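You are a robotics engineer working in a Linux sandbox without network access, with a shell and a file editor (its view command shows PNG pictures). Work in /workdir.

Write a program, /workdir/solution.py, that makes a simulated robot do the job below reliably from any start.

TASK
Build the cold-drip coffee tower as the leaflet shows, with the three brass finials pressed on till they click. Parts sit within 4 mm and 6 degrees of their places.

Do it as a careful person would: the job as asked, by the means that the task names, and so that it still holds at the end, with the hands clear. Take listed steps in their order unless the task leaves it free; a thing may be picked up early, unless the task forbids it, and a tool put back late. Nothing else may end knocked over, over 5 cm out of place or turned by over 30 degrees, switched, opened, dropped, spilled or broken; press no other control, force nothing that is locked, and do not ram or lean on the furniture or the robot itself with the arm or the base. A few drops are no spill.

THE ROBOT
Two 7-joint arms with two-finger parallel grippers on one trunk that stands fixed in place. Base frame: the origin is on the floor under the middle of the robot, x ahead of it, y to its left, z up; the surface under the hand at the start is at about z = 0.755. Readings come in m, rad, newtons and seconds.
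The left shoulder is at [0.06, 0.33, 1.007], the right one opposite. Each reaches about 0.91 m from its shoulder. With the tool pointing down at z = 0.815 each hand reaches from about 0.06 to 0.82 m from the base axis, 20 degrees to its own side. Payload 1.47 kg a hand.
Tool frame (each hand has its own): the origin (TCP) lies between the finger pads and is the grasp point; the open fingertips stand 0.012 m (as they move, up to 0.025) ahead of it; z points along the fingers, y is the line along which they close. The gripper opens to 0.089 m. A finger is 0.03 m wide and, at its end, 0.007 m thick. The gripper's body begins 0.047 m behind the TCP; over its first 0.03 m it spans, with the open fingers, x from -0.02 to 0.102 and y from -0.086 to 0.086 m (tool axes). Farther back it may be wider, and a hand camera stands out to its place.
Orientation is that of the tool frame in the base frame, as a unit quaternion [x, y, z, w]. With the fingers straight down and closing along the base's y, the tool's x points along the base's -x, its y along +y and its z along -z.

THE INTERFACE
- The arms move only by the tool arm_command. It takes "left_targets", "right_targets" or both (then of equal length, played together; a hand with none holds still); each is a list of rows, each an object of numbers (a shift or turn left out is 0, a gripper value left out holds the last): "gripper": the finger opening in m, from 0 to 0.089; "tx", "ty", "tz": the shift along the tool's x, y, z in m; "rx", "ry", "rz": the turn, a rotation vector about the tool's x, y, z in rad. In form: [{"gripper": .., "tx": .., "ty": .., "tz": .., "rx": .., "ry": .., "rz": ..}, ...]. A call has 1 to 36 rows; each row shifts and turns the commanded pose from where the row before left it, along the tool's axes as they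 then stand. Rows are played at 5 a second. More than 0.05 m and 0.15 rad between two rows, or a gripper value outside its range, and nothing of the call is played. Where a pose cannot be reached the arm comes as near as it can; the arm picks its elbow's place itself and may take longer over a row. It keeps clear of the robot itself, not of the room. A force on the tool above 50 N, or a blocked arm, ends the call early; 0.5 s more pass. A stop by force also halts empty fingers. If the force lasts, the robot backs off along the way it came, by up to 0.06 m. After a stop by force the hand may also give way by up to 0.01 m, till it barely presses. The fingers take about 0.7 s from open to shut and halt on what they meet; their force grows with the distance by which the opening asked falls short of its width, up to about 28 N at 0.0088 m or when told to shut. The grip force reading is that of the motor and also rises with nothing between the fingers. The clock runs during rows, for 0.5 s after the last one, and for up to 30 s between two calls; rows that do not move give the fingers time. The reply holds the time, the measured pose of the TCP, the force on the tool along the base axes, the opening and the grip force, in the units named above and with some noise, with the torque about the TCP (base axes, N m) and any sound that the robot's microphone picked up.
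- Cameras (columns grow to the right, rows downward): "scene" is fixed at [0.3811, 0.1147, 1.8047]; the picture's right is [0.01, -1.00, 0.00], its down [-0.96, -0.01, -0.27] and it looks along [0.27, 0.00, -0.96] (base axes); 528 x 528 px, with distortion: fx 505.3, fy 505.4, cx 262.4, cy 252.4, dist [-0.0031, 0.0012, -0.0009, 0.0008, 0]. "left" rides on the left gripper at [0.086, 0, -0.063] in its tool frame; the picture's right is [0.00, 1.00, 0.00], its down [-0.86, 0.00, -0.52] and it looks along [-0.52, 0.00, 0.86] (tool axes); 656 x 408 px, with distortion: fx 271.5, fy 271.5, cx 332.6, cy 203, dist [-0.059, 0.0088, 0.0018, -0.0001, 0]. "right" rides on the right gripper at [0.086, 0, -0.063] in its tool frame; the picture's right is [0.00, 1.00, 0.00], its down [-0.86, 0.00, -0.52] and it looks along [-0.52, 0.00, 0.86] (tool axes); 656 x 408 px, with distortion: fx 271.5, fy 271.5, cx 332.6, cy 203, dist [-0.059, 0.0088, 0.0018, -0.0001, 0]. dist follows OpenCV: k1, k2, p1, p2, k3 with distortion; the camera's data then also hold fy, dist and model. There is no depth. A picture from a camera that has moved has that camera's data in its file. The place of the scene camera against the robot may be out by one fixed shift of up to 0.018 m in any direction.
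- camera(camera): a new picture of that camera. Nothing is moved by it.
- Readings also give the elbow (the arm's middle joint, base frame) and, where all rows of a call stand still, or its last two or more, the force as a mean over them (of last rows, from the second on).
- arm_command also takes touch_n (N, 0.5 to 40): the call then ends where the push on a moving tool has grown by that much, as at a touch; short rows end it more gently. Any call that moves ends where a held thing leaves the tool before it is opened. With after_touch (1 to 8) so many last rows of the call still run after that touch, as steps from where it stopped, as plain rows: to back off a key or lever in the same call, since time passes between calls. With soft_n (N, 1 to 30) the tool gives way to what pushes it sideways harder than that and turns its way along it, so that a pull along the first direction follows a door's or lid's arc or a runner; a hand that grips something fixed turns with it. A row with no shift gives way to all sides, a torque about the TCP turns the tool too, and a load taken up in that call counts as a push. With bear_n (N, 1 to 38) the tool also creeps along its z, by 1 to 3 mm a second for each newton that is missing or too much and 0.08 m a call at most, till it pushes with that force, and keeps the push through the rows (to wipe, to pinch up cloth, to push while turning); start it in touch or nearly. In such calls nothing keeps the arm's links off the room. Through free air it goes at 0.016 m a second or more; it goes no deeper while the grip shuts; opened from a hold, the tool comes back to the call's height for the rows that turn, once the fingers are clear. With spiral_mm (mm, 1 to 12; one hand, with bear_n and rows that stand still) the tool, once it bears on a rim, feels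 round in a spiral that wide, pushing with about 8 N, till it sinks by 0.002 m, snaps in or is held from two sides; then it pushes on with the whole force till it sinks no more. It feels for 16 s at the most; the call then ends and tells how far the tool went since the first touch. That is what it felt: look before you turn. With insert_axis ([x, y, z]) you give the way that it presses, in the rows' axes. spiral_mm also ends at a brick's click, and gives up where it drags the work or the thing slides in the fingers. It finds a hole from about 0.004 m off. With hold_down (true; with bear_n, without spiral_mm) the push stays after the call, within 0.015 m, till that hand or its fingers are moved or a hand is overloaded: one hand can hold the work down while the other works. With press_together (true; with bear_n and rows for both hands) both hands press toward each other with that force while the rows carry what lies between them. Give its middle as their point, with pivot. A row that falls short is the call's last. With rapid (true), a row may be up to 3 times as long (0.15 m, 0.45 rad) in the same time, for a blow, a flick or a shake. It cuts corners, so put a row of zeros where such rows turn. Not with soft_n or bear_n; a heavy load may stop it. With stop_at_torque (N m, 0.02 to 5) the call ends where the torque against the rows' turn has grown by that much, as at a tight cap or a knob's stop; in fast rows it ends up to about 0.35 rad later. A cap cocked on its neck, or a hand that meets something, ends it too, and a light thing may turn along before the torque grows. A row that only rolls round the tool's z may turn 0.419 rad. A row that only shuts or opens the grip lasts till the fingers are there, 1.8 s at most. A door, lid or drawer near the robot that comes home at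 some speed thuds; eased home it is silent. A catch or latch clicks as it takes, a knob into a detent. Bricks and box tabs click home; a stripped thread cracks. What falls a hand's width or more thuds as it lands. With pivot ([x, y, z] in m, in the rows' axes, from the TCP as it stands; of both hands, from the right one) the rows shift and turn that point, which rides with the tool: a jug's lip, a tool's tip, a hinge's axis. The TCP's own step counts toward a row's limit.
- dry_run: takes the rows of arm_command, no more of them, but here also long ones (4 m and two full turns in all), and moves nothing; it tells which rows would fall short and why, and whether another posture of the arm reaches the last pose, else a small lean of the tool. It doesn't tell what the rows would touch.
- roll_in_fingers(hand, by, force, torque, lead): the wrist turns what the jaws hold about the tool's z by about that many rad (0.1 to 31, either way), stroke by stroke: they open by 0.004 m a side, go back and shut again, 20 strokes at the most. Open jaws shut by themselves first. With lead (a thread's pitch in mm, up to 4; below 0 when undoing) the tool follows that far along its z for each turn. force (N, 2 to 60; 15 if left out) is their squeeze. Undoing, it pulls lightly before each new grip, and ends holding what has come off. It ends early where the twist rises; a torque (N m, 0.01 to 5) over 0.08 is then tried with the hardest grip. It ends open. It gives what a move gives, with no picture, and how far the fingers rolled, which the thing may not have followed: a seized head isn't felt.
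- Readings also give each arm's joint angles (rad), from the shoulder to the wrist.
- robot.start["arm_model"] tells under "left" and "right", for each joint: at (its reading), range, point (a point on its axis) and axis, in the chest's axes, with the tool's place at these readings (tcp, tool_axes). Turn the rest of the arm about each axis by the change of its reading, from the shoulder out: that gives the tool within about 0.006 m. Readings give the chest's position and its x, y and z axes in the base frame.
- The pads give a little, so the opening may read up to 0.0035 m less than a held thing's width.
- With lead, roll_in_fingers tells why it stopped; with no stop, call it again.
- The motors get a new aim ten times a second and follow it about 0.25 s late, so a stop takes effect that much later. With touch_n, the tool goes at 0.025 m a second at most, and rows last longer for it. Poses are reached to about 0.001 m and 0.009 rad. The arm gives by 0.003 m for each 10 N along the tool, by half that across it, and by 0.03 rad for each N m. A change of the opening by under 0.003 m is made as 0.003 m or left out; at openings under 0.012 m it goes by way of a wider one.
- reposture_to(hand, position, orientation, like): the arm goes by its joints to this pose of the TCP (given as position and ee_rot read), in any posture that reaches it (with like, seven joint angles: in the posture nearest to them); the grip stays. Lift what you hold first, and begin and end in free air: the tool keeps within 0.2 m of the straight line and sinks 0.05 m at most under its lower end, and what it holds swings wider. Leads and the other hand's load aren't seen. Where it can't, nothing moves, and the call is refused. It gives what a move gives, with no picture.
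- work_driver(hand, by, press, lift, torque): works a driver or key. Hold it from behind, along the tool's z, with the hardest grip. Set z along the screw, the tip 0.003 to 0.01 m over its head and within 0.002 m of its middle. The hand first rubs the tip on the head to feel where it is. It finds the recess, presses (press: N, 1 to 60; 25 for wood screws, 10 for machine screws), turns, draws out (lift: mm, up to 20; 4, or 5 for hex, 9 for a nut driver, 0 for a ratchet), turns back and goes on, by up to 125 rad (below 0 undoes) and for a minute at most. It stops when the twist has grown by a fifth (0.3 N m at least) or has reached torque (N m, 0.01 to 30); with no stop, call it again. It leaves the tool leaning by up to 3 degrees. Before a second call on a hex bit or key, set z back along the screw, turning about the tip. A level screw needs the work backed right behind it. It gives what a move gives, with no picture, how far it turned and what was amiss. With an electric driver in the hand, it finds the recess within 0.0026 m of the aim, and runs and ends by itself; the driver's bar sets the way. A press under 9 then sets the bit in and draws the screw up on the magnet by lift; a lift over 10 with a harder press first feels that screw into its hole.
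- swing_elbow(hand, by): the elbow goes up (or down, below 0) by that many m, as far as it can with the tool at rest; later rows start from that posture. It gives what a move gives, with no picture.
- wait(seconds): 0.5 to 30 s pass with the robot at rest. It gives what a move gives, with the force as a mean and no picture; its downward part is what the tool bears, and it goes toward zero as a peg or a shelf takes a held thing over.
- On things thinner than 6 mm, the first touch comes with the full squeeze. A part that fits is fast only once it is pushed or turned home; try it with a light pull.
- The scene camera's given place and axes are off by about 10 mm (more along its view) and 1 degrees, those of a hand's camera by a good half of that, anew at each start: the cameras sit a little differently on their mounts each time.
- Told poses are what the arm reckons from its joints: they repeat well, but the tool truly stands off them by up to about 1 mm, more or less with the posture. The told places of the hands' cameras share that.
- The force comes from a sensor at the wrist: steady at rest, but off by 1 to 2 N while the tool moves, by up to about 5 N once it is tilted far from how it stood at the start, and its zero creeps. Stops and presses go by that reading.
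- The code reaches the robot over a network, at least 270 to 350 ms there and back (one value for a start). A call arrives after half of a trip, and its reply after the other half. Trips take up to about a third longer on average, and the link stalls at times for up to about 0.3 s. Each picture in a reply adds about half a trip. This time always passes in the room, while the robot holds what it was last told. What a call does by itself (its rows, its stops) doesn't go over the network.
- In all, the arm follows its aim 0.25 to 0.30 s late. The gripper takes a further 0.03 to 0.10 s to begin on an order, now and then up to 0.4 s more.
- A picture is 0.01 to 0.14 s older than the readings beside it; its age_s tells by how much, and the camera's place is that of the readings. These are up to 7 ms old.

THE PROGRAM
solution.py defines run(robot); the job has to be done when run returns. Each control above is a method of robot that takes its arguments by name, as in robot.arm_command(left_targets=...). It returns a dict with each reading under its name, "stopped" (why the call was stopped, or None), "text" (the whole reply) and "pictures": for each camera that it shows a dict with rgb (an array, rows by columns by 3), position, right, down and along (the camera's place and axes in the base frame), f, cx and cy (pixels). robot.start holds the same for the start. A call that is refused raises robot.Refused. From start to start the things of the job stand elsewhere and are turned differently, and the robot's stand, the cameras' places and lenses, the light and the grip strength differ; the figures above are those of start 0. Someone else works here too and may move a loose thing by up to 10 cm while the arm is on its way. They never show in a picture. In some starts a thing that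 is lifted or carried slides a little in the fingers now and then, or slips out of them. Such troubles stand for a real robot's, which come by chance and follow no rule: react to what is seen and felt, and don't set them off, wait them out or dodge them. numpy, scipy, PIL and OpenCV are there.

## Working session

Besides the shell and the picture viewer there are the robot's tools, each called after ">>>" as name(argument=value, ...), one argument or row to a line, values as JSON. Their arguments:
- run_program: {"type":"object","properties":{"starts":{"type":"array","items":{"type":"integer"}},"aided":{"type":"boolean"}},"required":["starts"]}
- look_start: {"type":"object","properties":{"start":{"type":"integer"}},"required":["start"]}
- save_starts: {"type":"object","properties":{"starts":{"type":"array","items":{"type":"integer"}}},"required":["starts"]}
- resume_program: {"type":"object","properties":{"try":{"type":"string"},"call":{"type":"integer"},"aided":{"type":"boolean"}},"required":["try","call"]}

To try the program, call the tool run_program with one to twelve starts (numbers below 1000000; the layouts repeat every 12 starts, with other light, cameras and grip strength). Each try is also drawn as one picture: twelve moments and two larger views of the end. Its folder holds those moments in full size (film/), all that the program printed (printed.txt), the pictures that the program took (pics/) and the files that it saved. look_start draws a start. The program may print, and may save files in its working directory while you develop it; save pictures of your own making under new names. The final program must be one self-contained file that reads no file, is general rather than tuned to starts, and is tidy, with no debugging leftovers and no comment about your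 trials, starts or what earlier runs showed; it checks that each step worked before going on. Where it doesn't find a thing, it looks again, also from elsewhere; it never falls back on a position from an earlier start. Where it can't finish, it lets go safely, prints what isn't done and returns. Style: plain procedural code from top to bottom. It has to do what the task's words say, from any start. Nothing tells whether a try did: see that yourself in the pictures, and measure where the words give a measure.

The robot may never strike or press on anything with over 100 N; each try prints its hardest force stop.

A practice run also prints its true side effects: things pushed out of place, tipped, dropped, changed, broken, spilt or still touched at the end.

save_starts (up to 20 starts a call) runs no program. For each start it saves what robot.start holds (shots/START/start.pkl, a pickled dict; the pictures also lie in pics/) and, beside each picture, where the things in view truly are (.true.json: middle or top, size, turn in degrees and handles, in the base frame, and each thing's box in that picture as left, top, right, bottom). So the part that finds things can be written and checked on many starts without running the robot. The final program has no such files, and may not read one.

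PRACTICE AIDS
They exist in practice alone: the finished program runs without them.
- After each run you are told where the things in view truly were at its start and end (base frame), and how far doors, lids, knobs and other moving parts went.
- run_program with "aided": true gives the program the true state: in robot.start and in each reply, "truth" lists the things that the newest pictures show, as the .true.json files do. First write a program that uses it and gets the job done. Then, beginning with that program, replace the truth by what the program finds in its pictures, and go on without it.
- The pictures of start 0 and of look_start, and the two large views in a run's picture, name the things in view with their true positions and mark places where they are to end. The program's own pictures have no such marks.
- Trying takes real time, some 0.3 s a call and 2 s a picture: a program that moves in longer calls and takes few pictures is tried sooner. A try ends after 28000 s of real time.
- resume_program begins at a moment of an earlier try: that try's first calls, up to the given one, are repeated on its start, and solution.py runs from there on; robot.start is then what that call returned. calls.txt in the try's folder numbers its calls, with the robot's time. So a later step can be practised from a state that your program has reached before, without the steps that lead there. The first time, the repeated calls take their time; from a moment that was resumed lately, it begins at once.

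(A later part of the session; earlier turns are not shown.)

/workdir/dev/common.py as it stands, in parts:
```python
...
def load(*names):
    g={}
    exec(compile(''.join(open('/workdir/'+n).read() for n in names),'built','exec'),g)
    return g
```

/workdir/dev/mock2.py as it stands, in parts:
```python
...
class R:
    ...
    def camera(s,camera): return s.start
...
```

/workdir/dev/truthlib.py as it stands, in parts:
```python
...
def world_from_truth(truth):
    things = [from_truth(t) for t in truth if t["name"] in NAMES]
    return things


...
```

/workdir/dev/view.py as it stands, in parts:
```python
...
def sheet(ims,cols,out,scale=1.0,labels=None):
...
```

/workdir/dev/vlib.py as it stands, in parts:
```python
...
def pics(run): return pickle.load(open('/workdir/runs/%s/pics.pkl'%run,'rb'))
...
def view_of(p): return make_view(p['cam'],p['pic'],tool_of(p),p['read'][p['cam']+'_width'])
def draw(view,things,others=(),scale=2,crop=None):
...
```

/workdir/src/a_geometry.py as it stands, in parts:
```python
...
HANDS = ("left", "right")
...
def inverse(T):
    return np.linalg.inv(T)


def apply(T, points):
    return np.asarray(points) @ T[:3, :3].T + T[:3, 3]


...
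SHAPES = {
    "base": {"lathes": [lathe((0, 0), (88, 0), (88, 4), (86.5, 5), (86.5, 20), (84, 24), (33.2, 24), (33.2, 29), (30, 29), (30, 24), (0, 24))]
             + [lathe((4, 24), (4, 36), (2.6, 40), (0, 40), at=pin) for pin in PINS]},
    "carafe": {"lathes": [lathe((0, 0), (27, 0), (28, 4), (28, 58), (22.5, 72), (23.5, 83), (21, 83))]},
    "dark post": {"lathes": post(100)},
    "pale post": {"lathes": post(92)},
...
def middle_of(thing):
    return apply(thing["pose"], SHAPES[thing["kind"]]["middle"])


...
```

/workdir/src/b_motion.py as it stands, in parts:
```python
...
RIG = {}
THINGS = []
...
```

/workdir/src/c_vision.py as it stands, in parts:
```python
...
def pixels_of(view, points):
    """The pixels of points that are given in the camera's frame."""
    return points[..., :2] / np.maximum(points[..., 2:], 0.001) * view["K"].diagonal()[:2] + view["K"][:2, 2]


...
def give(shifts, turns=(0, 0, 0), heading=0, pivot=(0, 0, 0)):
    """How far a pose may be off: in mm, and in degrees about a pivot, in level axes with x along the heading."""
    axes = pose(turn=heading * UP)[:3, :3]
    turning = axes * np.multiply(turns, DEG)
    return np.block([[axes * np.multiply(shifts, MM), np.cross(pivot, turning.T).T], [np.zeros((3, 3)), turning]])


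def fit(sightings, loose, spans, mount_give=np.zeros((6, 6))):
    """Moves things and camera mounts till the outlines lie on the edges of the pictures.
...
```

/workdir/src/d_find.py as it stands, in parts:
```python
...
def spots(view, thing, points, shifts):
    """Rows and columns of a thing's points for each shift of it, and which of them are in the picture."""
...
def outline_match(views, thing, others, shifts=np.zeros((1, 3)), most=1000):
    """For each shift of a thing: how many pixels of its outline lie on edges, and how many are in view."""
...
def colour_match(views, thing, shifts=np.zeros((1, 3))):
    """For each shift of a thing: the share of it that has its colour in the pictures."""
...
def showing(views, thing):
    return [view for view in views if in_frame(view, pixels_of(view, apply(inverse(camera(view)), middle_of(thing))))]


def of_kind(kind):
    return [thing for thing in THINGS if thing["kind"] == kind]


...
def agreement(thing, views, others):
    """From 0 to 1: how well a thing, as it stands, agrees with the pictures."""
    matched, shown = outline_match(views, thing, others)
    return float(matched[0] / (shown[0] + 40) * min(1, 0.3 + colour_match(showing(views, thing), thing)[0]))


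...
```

```bash
cd /workdir && grep -v "arm_com\|  pic" runs/008_start3/log.txt | grep -v "relocate True\|tower True\|sits .* True" | cut -c1-150 | sed -n '1,200p'
```

```text
   3.2     repostu l 0 [ 449.7  450.1 1050. ] [ 0.2 25.2] F [ 0.1  0.1 -0.1] w 88.9 0.0 q [-0.3 -0.6 -0.   2.5  0.2  0.8 -0.5] sag [ 1. -4. -0.]   
   7.7     repostu r 0 [ 450.6 -450.3 1050.4] [-0.1 24.8] F [0.  0.  0.3] w 88.9 0.0 q [-0.3 -0.6 -0.   2.5  0.2  0.8 -0.5] sag [2. 4. 1.]   
  49.5 recognise 4 81 s 
  49.5 recognise 18 64 s 
  49.5    base [611.6 -30.3 755.1] 0.76 tilt 0 yaw 4 err [0.6 0.7 0.1] tilt 0.0/0 yaw 0.2
  49.5    leaflet [750.  -52.9 756.5] 0.70 tilt 0 yaw -0 no truth
  49.5    tray [580.  260.2 755. ] 0.60 tilt 0 yaw -6 no truth
  49.5    tray [ 591.4 -344.1  755. ] 0.59 tilt 0 yaw 0 no truth
  49.5    finial [ 583.  -295.5  760.1] 0.74 tilt 0 yaw 0 err [ 1.  -0.5  0.1] tilt 0.0/0
  49.5    finial [ 583.1 -345.7  760.1] 0.73 tilt 0 yaw 0 no truth
  49.5    carafe [ 661.1 -250.2  759.8] 0.72 tilt 0 yaw -0 err [ 1.1 -0.2 -0.2] tilt 0.0/0
  49.5    finial [ 583.2 -395.9  760.2] 0.70 tilt 0 yaw 0 no truth
  49.5    dark post [620.5 179.3 760. ] 0.67 tilt 0 yaw -0 err [-0.5  0.3  0. ] tilt 0.0/0
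  49.5    lid [ 526.1 -435.8  760.1] 0.67 tilt 0 yaw 0 err [ 1.1 -0.8  0.1] tilt 0.0/0
  49.5    reservoir [ 660.8 -430.3  760. ] 0.65 tilt 0 yaw -0 err [ 0.8 -0.3  0. ] tilt 0.0/0
  49.5    filter [ 525.5 -255.3  760.2] 0.65 tilt 0 yaw 0 err [ 0.5 -0.3  0.2] tilt 0.0/0
  49.5    pale post [674.3 218.4 760.1] 0.59 tilt 0 yaw 0 err [-0.7  0.4  0.1] tilt 0.0/0
  49.5    pale post [664.3 129.1 760.1] 0.58 tilt 0 yaw -0 err [-0.7  0.1  0.1] tilt 0.0/0
  49.5    dark post [630.4 268.1 760. ] 0.58 tilt 0 yaw 0 err [-0.6  0.1 -0. ] tilt 0.0/0
  49.5    bracket [536.4 197.8 759.9] 0.53 tilt 0 yaw 53 err [-0.1  1.  -0.1] tilt 0.0/0 yaw -0.6
  49.5    bracket [518.7 332.6 760. ] 0.53 tilt 0 yaw 114 err [-0.1  0.9  0. ] tilt 0.0/0 yaw 0.2
  49.5    holder [ 516.1 -345.1  759.9] 0.52 tilt 0 yaw -0 no truth
  49.5    nozzle [ 469.2 -317.4  768.4] 0.52 tilt 65 yaw 54 err [ 0.2 -0.4 -1. ] tilt 65.2/63
  49.5    chamber [ 661.1 -340.3  760. ] 0.52 tilt 0 yaw -0 err [ 1.1 -0.3 -0. ] tilt 0.0/0
  49.5    dark post [641.9 372.4 760. ] 0.49 tilt 0 yaw -0 err [-0.1 -0.6  0. ] tilt 0.0/0
  49.5    pale post [685.1 315.2 760. ] 0.48 tilt 0 yaw -0 err [0.1 0.2 0. ] tilt 0.0/0
  49.5 survey True pics 10 lacking [] real 209 s
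  49.5 == carafe#1 right open 76.0 pick [ 660. -250.  810.] [-32.  12.] place [610. -31. 829.] [29. 12.] seat 1.0 s
  98.4     swing_e r 0.033 [610.5 -30.9 863.1] [28.4 12.1] F [ 0.1  0.2 -1.1] w 56.2 26.2 q [ 0.2  0.5  0.4  1.7 -0.3  0.7  0.2] sag [-21.  37.   4.] 
  99.7   grip carafe#1 a 0.77 slid [0.1 0.1 0.4] err [-0.   0.2  0.8] tilt 0.3/0
 104.1   lower carafe#1 True tries 1 foot-seat [0.6 0.1 0.1]
 108.2 == dark post#2 left open 42.0 pick [618. 178. 856.] [25. 18.] place [673. -25. 875.] [-20.  18.] seat 0.4 s
 132.7     swing_e l 0.038 [671.3 -25.6 918.7] [-20.3  18.1] F [-0.4 -0.5 -0.2] w 22.0 22.8 q [ 0.3  0.7  0.3  1.4 -0.3  0.8  0.4] sag [-19. -28.   4.
 134.0   grip dark post#2 a 0.51 slid [ 0.8 -0.1  3.1] err [ 1.  -0.7  2.8] tilt 0.8/0
 139.2   lower dark post#2 True tries 1 foot-seat [ 0.1 -0.5  3. ]
 143.4 == dark post#3 left open 42.0 pick [629. 269. 855.] [-26.  12.] place [582. -87. 874.] [-79.  12.] seat 0.7 s
 164.5   grip dark post#3 a 0.56 slid [ 0.1  0.  -5.1] err [-0.6  0.5 -0.4] tilt 0.4/0
 169.2   lower dark post#3 True tries 1 foot-seat [ 0.3  0.2 -1.1]
 173.4 == dark post#4 left open 42.0 pick [640. 372. 855.] [14. 12.] place [572.  25. 874.] [-31.  12.] seat 0.1 s
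 192.1   grip dark post#4 a 0.54 slid [ 0.4 -0.   0.9] err [ 0.1 -0.1  0.7] tilt 0.3/0
 197.1   lower dark post#4 True tries 1 foot-seat [-0.  -0.5  0.8]
 201.2 == bracket#5 left open 40.0 pick [564. 235. 790.] [-127.   24.] place [585.   8. 909.] [-56.  24.] seat 0.4 s
 224.0   grip bracket#5 a 0.59 slid [ 0.  -0.2 -1.8] err [-0.6  0.2 -1.6] tilt 0.3/0 yaw -0.1
 229.8   lower bracket#5 True tries 1 foot-seat [ 0.2  0.4 -1.8]
 233.2 == chamber#6 right open 72.0 pick [ 660. -339.  815.] [-41.  12.] place [610. -31. 932.] [29. 12.] seat 0.3 s
 242.2   relocate False a 0.03 moved [0.8 7.1 0. ] err [ 24.8 -46.1  -0. ] tilt 0.0/0
 242.2 !! chamber#6 not there, a 0.03 err [ 24.8 -46.1  -0. ] tilt 0.0/0
 256.4 recognise 1 8 s [('chamber', [637.0, -287.0, 794.0], 0, 0.54)]
 256.4 == chamber#6 right open 72.0 pick [ 637. -287.  813.] [4. 6.] place [610. -31. 930.] [29.  6.] seat 0.2 s
 282.0   grip chamber#6 a 0.49 slid [0.5 0.3 0.2] err [-0.7 -0.   0. ] tilt 0.0/0
 286.9   lower chamber#6 True tries 1 foot-seat [0.9 0.1 0.5]
 290.7 == filter#7 right open 32.6 pick [ 523. -252.  839.] [-51.  30.] place [606. -30. 972.] [-1. 30.] seat 3.2 s
 314.2   grip filter#7 a 0.64 slid [0.4 0.2 2.3] err [-0.4  0.8  2.9] tilt 0.3/0
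 322.0   lower filter#7 True tries 1 foot-seat [1.3 0.5 2.3]
 325.5 == pale post#8 left open 42.0 pick [663. 134. 849.] [-68.  24.] place [672. -23. 978.] [-30.  24.] seat 0.5 s
 348.0   grip pale post#8 a 0.42 slid [-0.1  0.1  0.4] err [-0.6 -0.   1.2] tilt 0.3/0
 353.2   lower pale post#8 True tries 1 foot-seat [-0.4 -0.7  0.6]
 357.3 == pale post#9 left open 42.0 pick [672. 221. 848.] [-50.  18.] place [580. -86. 977.] [-39.  18.] seat 0.3 s
 378.7   grip pale post#9 a 0.45 slid [0.  0.  0.3] err [-0.5 -0.6  0.5] tilt 0.2/0
 383.8   lower pale post#9 True tries 1 foot-seat [ 0.6 -0.4  0.3]
 388.0 == pale post#10 left open 42.0 pick [683. 315. 847.] [-1. 12.] place [573.  25. 976.] [-31.  12.] seat 0.1 s
 407.9   grip pale post#10 a 0.61 slid [ 0.1 -0.4 -0.5] err [-0.6 -0.3 -0.7] tilt 0.3/1
 413.3   lower pale post#10 True tries 1 foot-seat [ 0.9 -0.3 -0.7]
 417.4 == bracket#11 left open 40.0 pick [500. 375. 790.] [-66.  24.] place [ 585.    8. 1011.] [-56.  24.] seat 0.2 s
 441.7   grip bracket#11 a 0.60 slid [ 0.   0.2 -2. ] err [ 0.  0. -2.] tilt 0.2/0 yaw 0.1
 447.6   lower bracket#11 True tries 1 foot-seat [-0.1 -0.2 -2.1]
 450.9 == finial#12 right open 39.0 pick [ 582. -298.  792.] [64. 24.] place [ 673.  -27. 1023.] [26. 24.] seat 4.6 s
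 479.5   grip finial#12 a 0.50 slid [0.3 0.2 1.1] err [-0.8  0.4  1.2] tilt 0.5/0
 484.6   lower finial#12 True tries 1 foot-seat [0.2 0.3 2.8]
 506.8   press True calls 11
 506.8 == finial#13 right open 39.0 pick [ 582. -347.  789.] [58.  6.] place [ 582.  -90. 1020.] [25.  6.] seat 7.0 s
 535.6   grip finial#13 a 0.57 slid [2.9 1.3 2.2] no truth
 540.7   lower finial#13 True tries 1 foot-seat [-0.  -0.3  3.9]
 566.5   press True calls 13
 566.5 == finial#14 right open 39.0 pick [ 582. -392.  790.] [-67.  12.] place [ 571.   21. 1021.] [24. 12.] seat 2.8 s
 592.9   grip finial#14 a 0.62 slid [0.9 0.4 1.6] no truth
 598.2   lower finial#14 True tries 1 foot-seat [1.2 0.5 3.2]
 622.5   press True calls 12
 622.5 == nozzle#15 right open 46.4 pick [ 498. -279.  798.] [ 54. -24.] place [ 609.  -37. 1024.] [68. 41.] seat 1.4 s
 647.1 !! nozzle#15 None stopped in row 5 (right hand): the held thing left the tool; the commanded pose 
 647.1   lower nozzle#15 False tries 0 foot-seat [-145.7 -290.9  -38.3]
 661.4 recognise 2 6 s [('nozzle', [481.0, -311.0, 777.0], 42, 0.68)]
 704.4 recognise 1 15 s [('reservoir', [661.0, -430.0, 803.0], 0, 0.69)]
 704.4 == nozzle#15 right open 46.4 pick [ 483. -316.  802.] [-63.  48.] place [547. 216. 799.] [20. 24.] SPOT 14.9 s
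 739.6     swing_e r 0.161 [ 483.4 -315.8  871.5] [-62.5  47.7] F [-0.7  0.1  0.5] w 46.8 0.0 q [-1.3 -0.2  1.6  2.5 -1.   0.8  2.2] sag [ 19. -46.   
 756.3   grip nozzle#15 a 0.62 slid [-0.6 -0.3 -1.7] err [-0.7 -0.3 -1.2] tilt 65.1/67
 761.3   lower nozzle#15 True tries 1 foot-seat [ 1.1 -0.2 -1.6]
 775.0     swing_e r 0.114 [ 449.1 -449.4 1049.3] [ 0. 25.] F [-0.9  0.3  0.3] w 35.3 0.0 q [-3.   0.6  2.7  2.5 -0.2  0.8 -0.2] sag [25. 83. 11.]   
 781.2     repostu r 0 [ 449.9 -449.8 1050.7] [ 0.1 25. ] F [-0.7  0.5  0.3] w 35.3 0.0 q [-0.3 -0.6 -0.   2.5  0.2  0.8 -0.5] sag [ 1.  4. -0.]   
 790.2 recognise 1 1 s [('nozzle', [527.0, 208.0, 776.0], 42, 0.69)]
 790.2 == nozzle#15 left open 46.4 pick [549. 214. 801.] [ 16. -24.] place [ 611.  -31. 1024.] [-33.  18.] seat 1.0 s
 813.9   grip nozzle#15 a 0.62 slid [-0.2  0.1  1. ] err [-0.6 -0.5  0.2] tilt 0.8/1
 819.7   lower nozzle#15 True tries 1 foot-seat [ 0.6  0.1 -0.1]
 823.2 == reservoir#16 right open 76.0 pick [ 660. -428.  823.] [-59.  18.] place [ 609.  -31. 1059.] [29. 18.] seat 0.2 s
 850.6   grip reservoir#16 a 0.69 slid [-0.   0.1  0.3] err [-0.3  0.5  0.3] tilt 0.3/0
 856.0   lower reservoir#16 True tries 1 foot-seat [ 0.3  0.5 -0. ]
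 860.0 == lid#17 right open 36.0 pick [ 526. -434.  803.] [-73.  24.] place [ 610.  -31. 1118.] [29. 24.] seat 0.3 s
 887.0 !! lid#17 thud stopped in row 20 (right hand): the held thing left the tool; the commanded pose
 887.0   lower lid#17 False tries 0 foot-seat [-20.6 -99.9  28.2]
 907.9 recognise 1 5 s [('lid', [568.0, -156.0, 768.0], 0, 0.8)]
 907.9 == lid#17 right open 36.0 pick [ 567. -162.  798.] [79. 42.] place [ 606.  -31. 1118.] [ 9. 42.] seat 3.1 s
 943.6   grip lid#17 a 0.33 slid [0.7 0.1 0.3] err [-0.7  0.1  1.1] tilt 0.2/0
 948.3   lower lid#17 True tries 1 foot-seat [ 0.7 -0.6  0.6]
 960.4     repostu r 0 [ 450.1 -450.3 1050. ] [ 0.1 25.1] F [-1.2  0.6  0.6] w 24.5 0.1 q [-0.3 -0.6 -0.   2.5  0.2  0.8 -0.5] sag [2. 5. 0.]   
```

```bash
cd /workdir && for s in 25 0; do grep -v "arm_com\|  pic\|repostu" runs/008_start$s/log.txt | sed -n 1,30p | cut -c1-120; done; grep -n "" runs/008_start10/calls.txt | sed -n '283,292p' | cut -c1-300
```

```text
  51.2 recognise 4 71 s 
  51.2 recognise 18 127 s 
  51.2    leaflet [793.8 -49.  756.5] 0.80 tilt 0 yaw -0 no truth
  51.2    base [676.9 -34.2 754.7] 0.72 tilt 0 yaw 113 err [-0.1 -0.2 -0.3] tilt 0.0/0 yaw 0.1
  51.2    tray [ 640.5 -341.5  755. ] 0.55 tilt 0 yaw 0 no truth
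  51.2    tray [638.4 246.7 755. ] 0.54 tilt 0 yaw 3 no truth
  51.2    dark post [685.5 264.5 760.1] 0.77 tilt 0 yaw 0 err [0.5 0.5 0.1] tilt 0.0/0
  51.2    dark post [679.7 369.2 760. ] 0.74 tilt 0 yaw 0 err [0.7 0.2 0. ] tilt 0.0/0
  51.2    finial [ 632.2 -294.4  760.1] 0.72 tilt 0 yaw 0 err [0.2 0.6 0.1] tilt 0.0/0
  51.2    finial [ 632.2 -344.5  760.1] 0.68 tilt 0 yaw 0 no truth
  51.2    finial [ 632.  -394.6  760.1] 0.67 tilt 0 yaw -0 no truth
  51.2    dark post [690.6 174.6 760. ] 0.66 tilt 0 yaw -0 err [ 0.6  0.6 -0. ] tilt 0.0/0
  51.2    lid [ 575.1 -434.   759.9] 0.66 tilt 0 yaw 0 err [ 0.1  1.  -0.1] tilt 0.0/0
  51.2    pale post [737.2 222.3 760. ] 0.65 tilt 0 yaw -0 err [ 1.2  0.3 -0. ] tilt 0.0/0
  51.2    pale post [742.2 132.5 759.9] 0.64 tilt 0 yaw 0 err [ 0.2  0.5 -0.1] tilt 0.0/0
  51.2    carafe [ 709.6 -249.2  759.8] 0.63 tilt 0 yaw -0 err [-0.4  0.8 -0.2] tilt 0.0/0
  51.2    pale post [731.6 320.3 760. ] 0.61 tilt 0 yaw 0 err [0.6 1.3 0. ] tilt 0.0/0
  51.2    bracket [564.8 308.4 759.8] 0.56 tilt 0 yaw 3 err [ 1.1  0.3 -0.2] tilt 0.0/0 yaw 0.2
  51.2    bracket [604.  178.2 759.9] 0.56 tilt 0 yaw 63 err [ 0.4  0.6 -0.1] tilt 0.0/0 yaw 0.3
  51.2    nozzle [ 657.3 -497.3  755. ] 0.56 tilt 0 yaw 0 err [0.3 0.7 0. ] tilt 0.0/0
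  51.2    filter [ 574.7 -254.2  760.1] 0.54 tilt 0 yaw 0 err [-0.3  0.8  0.1] tilt 0.0/0
  51.2    chamber [813.6  56.8 776.1] 0.48 tilt 90 yaw 90 err [103.9 430.8 -17.7] tilt 89.7/0
  51.2    holder [ 565.4 -344.   759.9] 0.47 tilt 0 yaw 0 no truth
  51.2    reservoir [ 710.2 -429.3  760. ] 0.43 tilt 0 yaw 0 err [ 0.2  0.7 -0. ] tilt 0.0/0
  51.2 survey True pics 10 lacking [] real 257 s
  51.2 == carafe#1 right open 76.0 pick [ 708. -249.  810.] [ 7. 12.] place [676. -35. 829.] [26. 12.] seat 0.1 s
  84.9   relocate True a 0.63 moved [ 0.7 -0.2  0. ] err [ 0.3  0.6 -0.2] tilt 0.0/0
  90.1   relocate True a 0.55 moved [ 0.8  0.1 -0. ] err [ 1.1  0.7 -0.2] tilt 0.0/0
  99.4   grip carafe#1 a 0.74 slid [-1.2 -0.6 -0.2] err [ 0.2  0.5 -0.3] tilt 0.4/1
  99.4   tower True a 0.66 seat moved [-0.1 -0.   0. ] err [-0.2 -0.2 -0.3] tilt 0.0/0 yaw 0.2
  51.0 recognise 4 79 s 
  51.0 recognise 18 127 s 
 123.4 recognise 0 0 s []
 123.4 recognise 1 1 s [('pale post', [734.0, 472.0, 818.0], 0, 0.54)]
 123.4    base [675.9  92.1 754.9] 0.71 tilt 0 yaw 116 err [-1.1  0.1 -0.1] tilt 0.0/0 yaw -0.6
 123.4    leaflet [795.9 102.9 756.5] 0.70 tilt 0 yaw 0 no truth
 123.4    tray [ 638.9 -206.   755. ] 0.55 tilt 0 yaw -3 no truth
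 123.4    tray [638.8 400.1 755. ] 0.51 tilt 0 yaw 3 no truth
 123.4    dark post [688.6 327.4 760.1] 0.65 tilt 0 yaw 0 err [-0.4 -0.6  0.1] tilt 0.0/0
 123.4    dark post [683.5 521.9 760. ] 0.65 tilt 0 yaw -0 err [-0.5 -1.1  0. ] tilt 0.0/0
 123.4    lid [ 571.6 -294.7  759.5] 0.64 tilt 0 yaw -0 err [-1.4  1.3 -0.5] tilt 0.0/0
 123.4    finial [ 633.2 -157.1  760. ] 0.63 tilt 0 yaw 0 err [-0.8  0.9  0. ] tilt 0.0/0
 123.4    dark post [686.1 417.4 760.1] 0.63 tilt 0 yaw 0 err [-0.9 -0.6  0.1] tilt 0.0/0
 123.4    finial [ 631.8 -207.1  760. ] 0.62 tilt 0 yaw 0 no truth
 123.4    pale post [738.5 283.6 760.2] 0.61 tilt 0 yaw -0 err [-0.5 -0.4  0.2] tilt 0.0/0
 123.4    finial [ 630.3 -257.1  760. ] 0.59 tilt 0 yaw 0 no truth
 123.4    holder [ 564.6 -205.2  759.6] 0.56 tilt 0 yaw 0 no truth
 123.4    carafe [ 711.9 -114.6  759.5] 0.56 tilt 0 yaw 0 err [-1.1  0.4 -0.5] tilt 0.0/0
 123.4    nozzle [ 777.1 -201.2  754.7] 0.54 tilt 0 yaw -0 err [-1.9  0.8 -0.3] tilt 0.0/0
 123.4    bracket [602.2 334.2 759.9] 0.52 tilt 0 yaw 62 err [-0.9 -0.6 -0.1] tilt 0.0/0 yaw 0.5
 123.4    filter [ 577.1 -115.6  760.2] 0.51 tilt 0 yaw 0 err [-0.9  0.4  0.2] tilt 0.0/0
 123.4    bracket [567.  465.4 759.9] 0.51 tilt 0 yaw 1 err [-0.8 -0.4 -0.1] tilt 0.0/0 yaw 0.4
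 123.4    reservoir [ 706.6 -294.2  759.9] 0.50 tilt 0 yaw -0 err [-1.4  0.8 -0.1] tilt 0.0/0
 123.4    pale post [736.6 373.4 760. ] 0.48 tilt 0 yaw -0 err [-0.4 -0.6  0. ] tilt 0.0/0
 123.4    chamber [812.6  70.6 776. ] 0.45 tilt 90 yaw 91 err [102.3 309.6 -18. ] tilt 89.9/0
 123.4    pale post [734.3 471.6 760. ] 0.54 tilt 0 yaw -0 err [-0.7 -0.4 -0. ] tilt 0.0/0
 123.4 survey True pics 20 lacking [] real 347 s
 123.4 == carafe#1 right open 76.0 pick [ 708. -113.  811.] [-22.  24.] place [672.  91. 830.] [14. 24.] seat 0.3 s
 132.4   relocate True a 0.68 moved [ 1.  -0.3  0. ] err [-0.1  0.1 -0.5] tilt 0.0/0
 137.8   relocate True a 0.64 moved [-0.1 -0.1 -0. ] err [-0.2 -0.  -0.5] tilt 0.0/0
283:283 726.5 s arm_command
284:284 728.3 s arm_command
285:285 734.2 s arm_command
286:286 737.1 s arm_command
287:287 740.0 s arm_command
288:288 742.8 s arm_command
289:289 745.5 s arm_command
290:290 748.1 s arm_command
291:291 750.4 s arm_command
292:292 750.8 s camera
```

```bash
cd /workdir && cat dev/common.py dev/view.py | head -60; cat dev/mock2.py; ls runs/007_start10; python - <<'E'
import pickle
P=pickle.load(open('/workdir/runs/007_start10/pics.pkl','rb'))
print(len(P), P[0].keys(), [p['tag'] for p in P[:14]])
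E
```

```text
import sys,pickle,json,glob,time,math
import numpy as np
np.set_printoptions(suppress=True,linewidth=200,precision=4)
def load(*names):
    g={}
    exec(compile(''.join(open('/workdir/'+n).read() for n in names),'built','exec'),g)
    return g
import sys,pickle,numpy as np,cv2
def sheet(ims,cols,out,scale=1.0,labels=None):
    ims=[cv2.resize(np.ascontiguousarray(i),None,fx=scale,fy=scale,interpolation=cv2.INTER_CUBIC if scale>=1 else cv2.INTER_AREA) for i in ims]
    h=max(i.shape[0] for i in ims);w=max(i.shape[1] for i in ims)
    rows=(len(ims)+cols-1)//cols
    W=np.zeros((rows*h,cols*w,3),np.uint8)
    for k,i in enumerate(ims):
        if i.ndim==2: i=np.dstack([i]*3)
        i=i.copy()
        if labels: cv2.putText(i,str(labels[k]),(4,16),0,0.5,(0,255,0),1,cv2.LINE_AA)
        W[(k//cols)*h:(k//cols)*h+i.shape[0],(k%cols)*w:(k%cols)*w+i.shape[1]]=i
    cv2.imwrite(out,W[...,::-1])
import sys; sys.path.insert(0,'/workdir/dev')
from common import *
from scipy.spatial.transform import Rotation as Rot
import os
os.makedirs('/tmp/mock',exist_ok=True)
g=load('solution.py')
class R:
    Refused=ValueError
    def __init__(s,n):
        s.start=pickle.load(open(f'/workdir/shots/{n}/start.pkl','rb')); s.start['truth']=json.load(open(f'/workdir/shots/{n}/pics/000_scene.true.json'))['things']
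        s.r={k:v for k,v in s.start.items() if k not in('arm_model',)}; s.r['text']=''; s.r['stopped']=None
    def reposture_to(s,hand,position,orientation,like):
        s.r[hand+'_position']=position; s.r[hand+'_ee_rot']=orientation; s.r[hand+'_joint angles']=like; return s.r
    def swing_elbow(s,hand,by): return s.r
    def arm_command(s,left_targets=None,right_targets=None,**k):
        h='left' if left_targets else 'right'; rows=left_targets or right_targets
        p=np.array(s.r[h+'_position']); Q=Rot.from_quat(s.r[h+'_ee_rot'])
        assert len(rows)<=36
        for r in rows:
            t=[r.get(k,0) for k in('tx','ty','tz')]; w=[r.get(k,0) for k in('rx','ry','rz')]
            assert np.linalg.norm(t)<=.05 and np.linalg.norm(w)<=.15,(t,w)
            p=p+Q.apply(t); Q=Q*Rot.from_rotvec(w); s.r['time']+=.2
            if 'gripper' in r: s.r[h+'_width']=r['gripper']+.009*(len(rows)==2); s.r[h+'_finger_force']=20
        s.r['time']+=.8
        s.r['stopped']='touch' if k.get('touch_n') in(3,4) and len(rows)<36 else None
        s.r['heard']='snap' if len(rows)==4 and abs(rows[0].get('tz',0))<.002 else None
        if s.r['stopped']: p=p+[0,0,.01 if k['touch_n']==4 else .006]
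        s.r[h+'_position']=p; s.r[h+'_ee_rot']=Q.as_quat(); s.r[h+'_elbow']=g['arm_posture'](h,g['pose'](p,Q.as_rotvec()))[5]; return s.r
    def camera(s,camera): return s.start
n=int(sys.argv[1]); r=R(n); os.chdir('/tmp/mock')
def survey():
    g['tour']()
    run=[x for x in sorted(glob.glob('/tmp/sv_*.pkl')) if int(x.split('start')[1][:-4])%12==n][0]
    T=pickle.load(open(run,'rb'))[0]; b=[t for t in T if t['kind']=='base'][0]['pose'][:3,3]
    T+=[{'kind':'leaflet','pose':g['pose'](b+[.135,0,0])}]+[{'kind':'tray','pose':g['pose'](b+[-.025,y,0])} for y in(-.3,.3)]
    for k in g['lacking'].__call__(g['PARTS']) if g['THINGS'].extend(T) is None else (): T2={'kind':k,'pose':g['pose']((b[0]+.03+.04*(k=='pale post'),b[1]+.43-.05*(k=='pale post'),.76))}; g['THINGS'].append(T2)
    g['TOWER'][:]=g['of_kind']('base'); return True
g['survey']=survey
g['relocate']=lambda *a:True
g['measure_grip']=lambda *a:None
g['measure_tower']=lambda *a:True
def sits(hand,part,seat,depth): part['pose']=seat['pose']; return True
g['sits']=sits
t=time.time(); g['run'](r); print(time.time()-t, r.r['time'])
print('\n'.join(l for l in g['LOG'] if '==' in l))
calls.txt
film
film.png
pics
pics.pkl
printed.txt
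solution.py
106 dict_keys(['tag', 'cam', 'pic', 'truth', 'things', 'read']) ['park', 'park', 'scene', 'survey0', 'survey1', 'survey2', 'survey0', 'survey1', 'survey2', '1 above', '1 down', '1 lifted', '1 hover', '1 touch']
```

```bash
cd /workdir && cat > dev/s1.py <<'E'
from vlib import *
ims=[];labs=[]
for run in ('008_start25','008_start0'):
    P=pics(run); p=P[10 if run.endswith('25') else 20]
    THINGS[:]=p['things']
    for h in HANDS: RIG[h]={'mount':[q for q in P if q['cam']==h][-1]['mount']}
    V=[view_of(q) for q in P[:10]]
    W=[t for q in P[:10] for t in world_from_truth(q['truth']) if t['kind']=='chamber']
    t=W[0]; near=showing(V,t)
    print(run,len(near),[ (round(agreement(t,[v],THINGS),2),round(colour_match([v],t)[0],2),int(outline_match([v],t,THINGS)[1][0])) for v in near])
    fit([(v,t,THINGS) for v in near],[([t],give((3,3,0)))],(3,2,2))
    print(agreement(t,V,THINGS),colour_match(near,t),outline_match(V,t,THINGS))
    for v in near[:6]:
        c=pixels_of(v,apply(inverse(camera(v)),middle_of(t))).astype(int)
        im=np.pad(v['rgb'],((60,60),(60,60),(0,0)))[c[1]:c[1]+120,c[0]:c[0]+120]
        ims.append(im); r,cc,ins=spots(v,t,SHAPES['chamber']['probes'],np.zeros((1,3))); print('   ',np.percentile(v['tones'][r,cc][0],[20,50,80],axis=0).T.round(2).tolist())
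    while len(ims)%6: ims.append(np.zeros((120,120,3),np.uint8))
sheet(ims,6,'/workdir/v/s1.png',1.8)
E
cd dev && OMP_NUM_THREADS=1 python s1.py
```

```text
008_start25 4 [(0.33, np.float64(0.65), 44), (0.48, np.float64(1.0), 390), (0.34, np.float64(0.93), 216), (0.23, np.float64(0.57), 252)]
0.46424971008791716 [0.7818] (array([496.7625]), array([1030.0331]))
    [[0.22, 0.27, 0.59], [0.0, 0.01, 0.03]]
    [[0.18, 0.21, 0.27], [-0.01, 0.0, 0.04]]
    [[0.26, 0.3, 0.4], [-0.05, -0.0, 0.02]]
    [[0.04, 0.07, 0.16], [-0.1, -0.09, -0.05]]
008_start0 5 [(0.41, np.float64(1.0), 256), (0.48, np.float64(0.97), 385), (0.45, np.float64(1.0), 431), (0.42, np.float64(1.0), 590), (0.41, np.float64(1.0), 329)]
0.494162893732521 [0.9933] (array([1046.5272]), array([2077.7778]))
    [[0.13, 0.14, 0.16], [-0.01, 0.02, 0.04]]
    [[0.09, 0.12, 0.15], [-0.02, -0.01, 0.02]]
    [[0.07, 0.11, 0.15], [-0.04, -0.01, 0.02]]
    [[0.13, 0.14, 0.15], [-0.01, 0.01, 0.04]]
    [[0.06, 0.11, 0.13], [-0.04, -0.01, 0.01]]
```

View /workdir/v/s1.png

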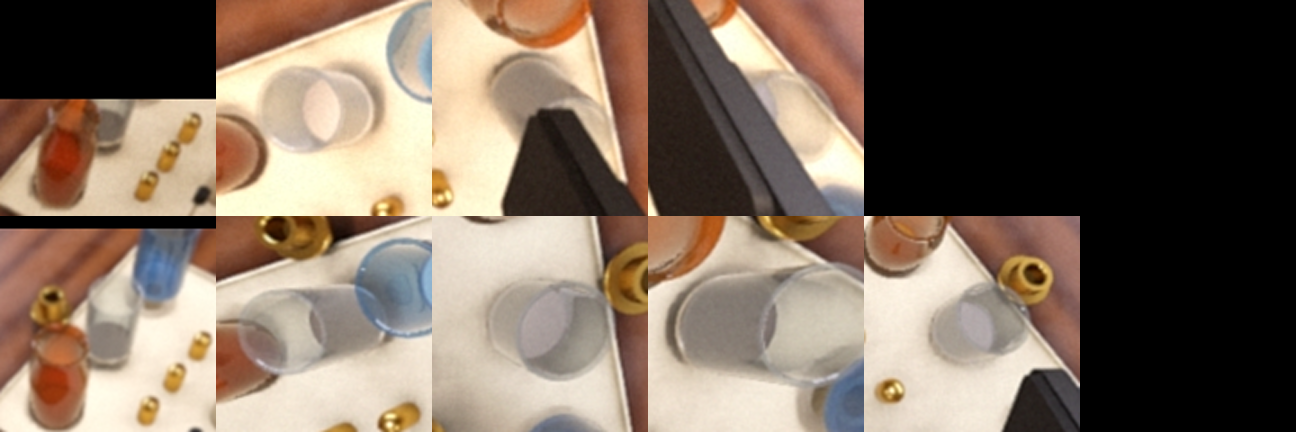

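```bash
cd /workdir && grep -il "left the tool\|lost\|slip" runs/00[5-8]*/printed.txt | head -20; grep -i "left the tool\|lost\|slip\|thud" runs/00[5-7]*/printed.txt | cut -c1-200 | head -40
```

```text
runs/005_start2/printed.txt
runs/007_start10/printed.txt
runs/007_start15/printed.txt
runs/007_start25/printed.txt
runs/007_start3/printed.txt
runs/007_start9/printed.txt
runs/008_start3/printed.txt
runs/005_start2/printed.txt:LOST
runs/007_start10/printed.txt:LOST time: 394.9
runs/007_start15/printed.txt: 349.5 hover     left  [0.6821 0.3171 0.9932] err [102.2 404.5  -9.9] [-0.014 -0.003  0.041] F [0.1, -0.2, -0.7] M [0.0, -0.02, 0.01] w 0.0117 0.1 q [-0.02, 0.34, -0.03, 1
runs/007_start15/printed.txt:LOST time: 349.5
runs/007_start15/printed.txt:stopped in row 5 (left hand): the held thing left the tool; the commanded pose is now the measured one
runs/007_start25/printed.txt:  60.5 hover     right [ 0.698  -0.1762  0.8599] err [  22.3 -141.6   13.9] [-0.147 -0.001  0.664] F [0.2, 0.3, 0.0] M [-0.04, 0.03, -0.01] w 0.046 0.0 q [-0.12, 0.67, 0.4
runs/007_start25/printed.txt:LOST time: 60.5
runs/007_start25/printed.txt:stopped in row 4 (right hand): the held thing left the tool; the commanded pose is now the measured one
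runs/007_start3/printed.txt: 466.2 hover     right [ 0.5805 -0.3462  0.9896] err [   7.4 -368.   -56.4] [-0.013  0.002  0.103] F [-0.4, 0.1, 0.0] M [0.0, -0.07, 0.01] w 0.0079 0.0 q [0.19, 0.09, -0.26
runs/007_start3/printed.txt:LOST time: 466.2
runs/007_start3/printed.txt:heard: thud
runs/007_start3/printed.txt:stopped in row 6 (right hand): the held thing left the tool; the commanded pose is now the measured one
runs/007_start3/printed.txt: 494.0 hover     right [ 0.5799 -0.3455  0.9478] err [   6.8 -367.3  -98.2] [-0.013  0.     0.107] F [-0.6, 0.1, 0.0] M [0.0, -0.1, 0.02] w 0.0086 0.1 q [0.2, 0.12, -0.26, 
runs/007_start3/printed.txt:LOST time: 494.0
runs/007_start3/printed.txt:stopped in row 5 (right hand): the held thing left the tool; the commanded pose is now the measured one
runs/007_start3/printed.txt:LOST time: 515.2
runs/007_start3/printed.txt:LOST time: 538.2
runs/007_start3/printed.txt:LOST time: 561.4
runs/007_start9/printed.txt: 164.9 lifted    left  [0.5752 0.3693 0.8158]  F [-0.6, -0.4, 0.4] M [0.06, -0.1, 0.02] w 0.0094 0.1 q [-0.33, 0.55, 0.15, 1.74, 0.26, 1.15, -2.43] {'stopped': 'stopped in 
runs/007_start9/printed.txt:LOST time: 164.9
runs/007_start9/printed.txt:stopped in row 5 (left hand): the held thing left the tool; the commanded pose is now the measured one
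```

```bash
cd /workdir && cat > dev/s2.py <<'E'
from vlib import *
P=pics('008_start3')
k=[i for i,p in enumerate(P) if 'nozzle' in p['tag']]
print([(i,P[i]['tag'],P[i]['cam']) for i in k][:8])
for h in HANDS: RIG[h]={'mount':[q for q in P if q['cam']==h][-1]['mount']}
idx=k[2:5]; THINGS[:]=P[idx[0]]['things']
V=[view_of(P[i]) for i in idx]; t=of_kind('reservoir')[0]
for v in V: print(outline_match([v],t,THINGS),agreement(t,[v],THINGS),len(showing([v],t)),colour_match([v],t))
print(agreement(t,V,THINGS))
sheet([draw(v,[t],THINGS,1) for v in V],2,'/workdir/v/s2.png')
E
cd dev && OMP_NUM_THREADS=1 python s2.py
```

```text
[(73, '73 nozzle#15', 'right'), (74, '74 nozzle#15', 'right'), (75, '75 nozzle#15', 'right'), (76, '76 nozzle#15', 'right'), (77, '77 nozzle#15', 'right'), (78, '78 nozzle#15', 'left'), (79, '79 nozzle#15', 'left'), (80, '80 nozzle#15', 'left')]
(array([0.]), array([0.])) 0.0 0 [0.]
(array([44.0765]), array([82.5432])) 0.10790449103820504 0 [0.5]
(array([63.327]), array([87.0542])) 0.14952756295341932 0 [0.]
0.1537283680928034
```

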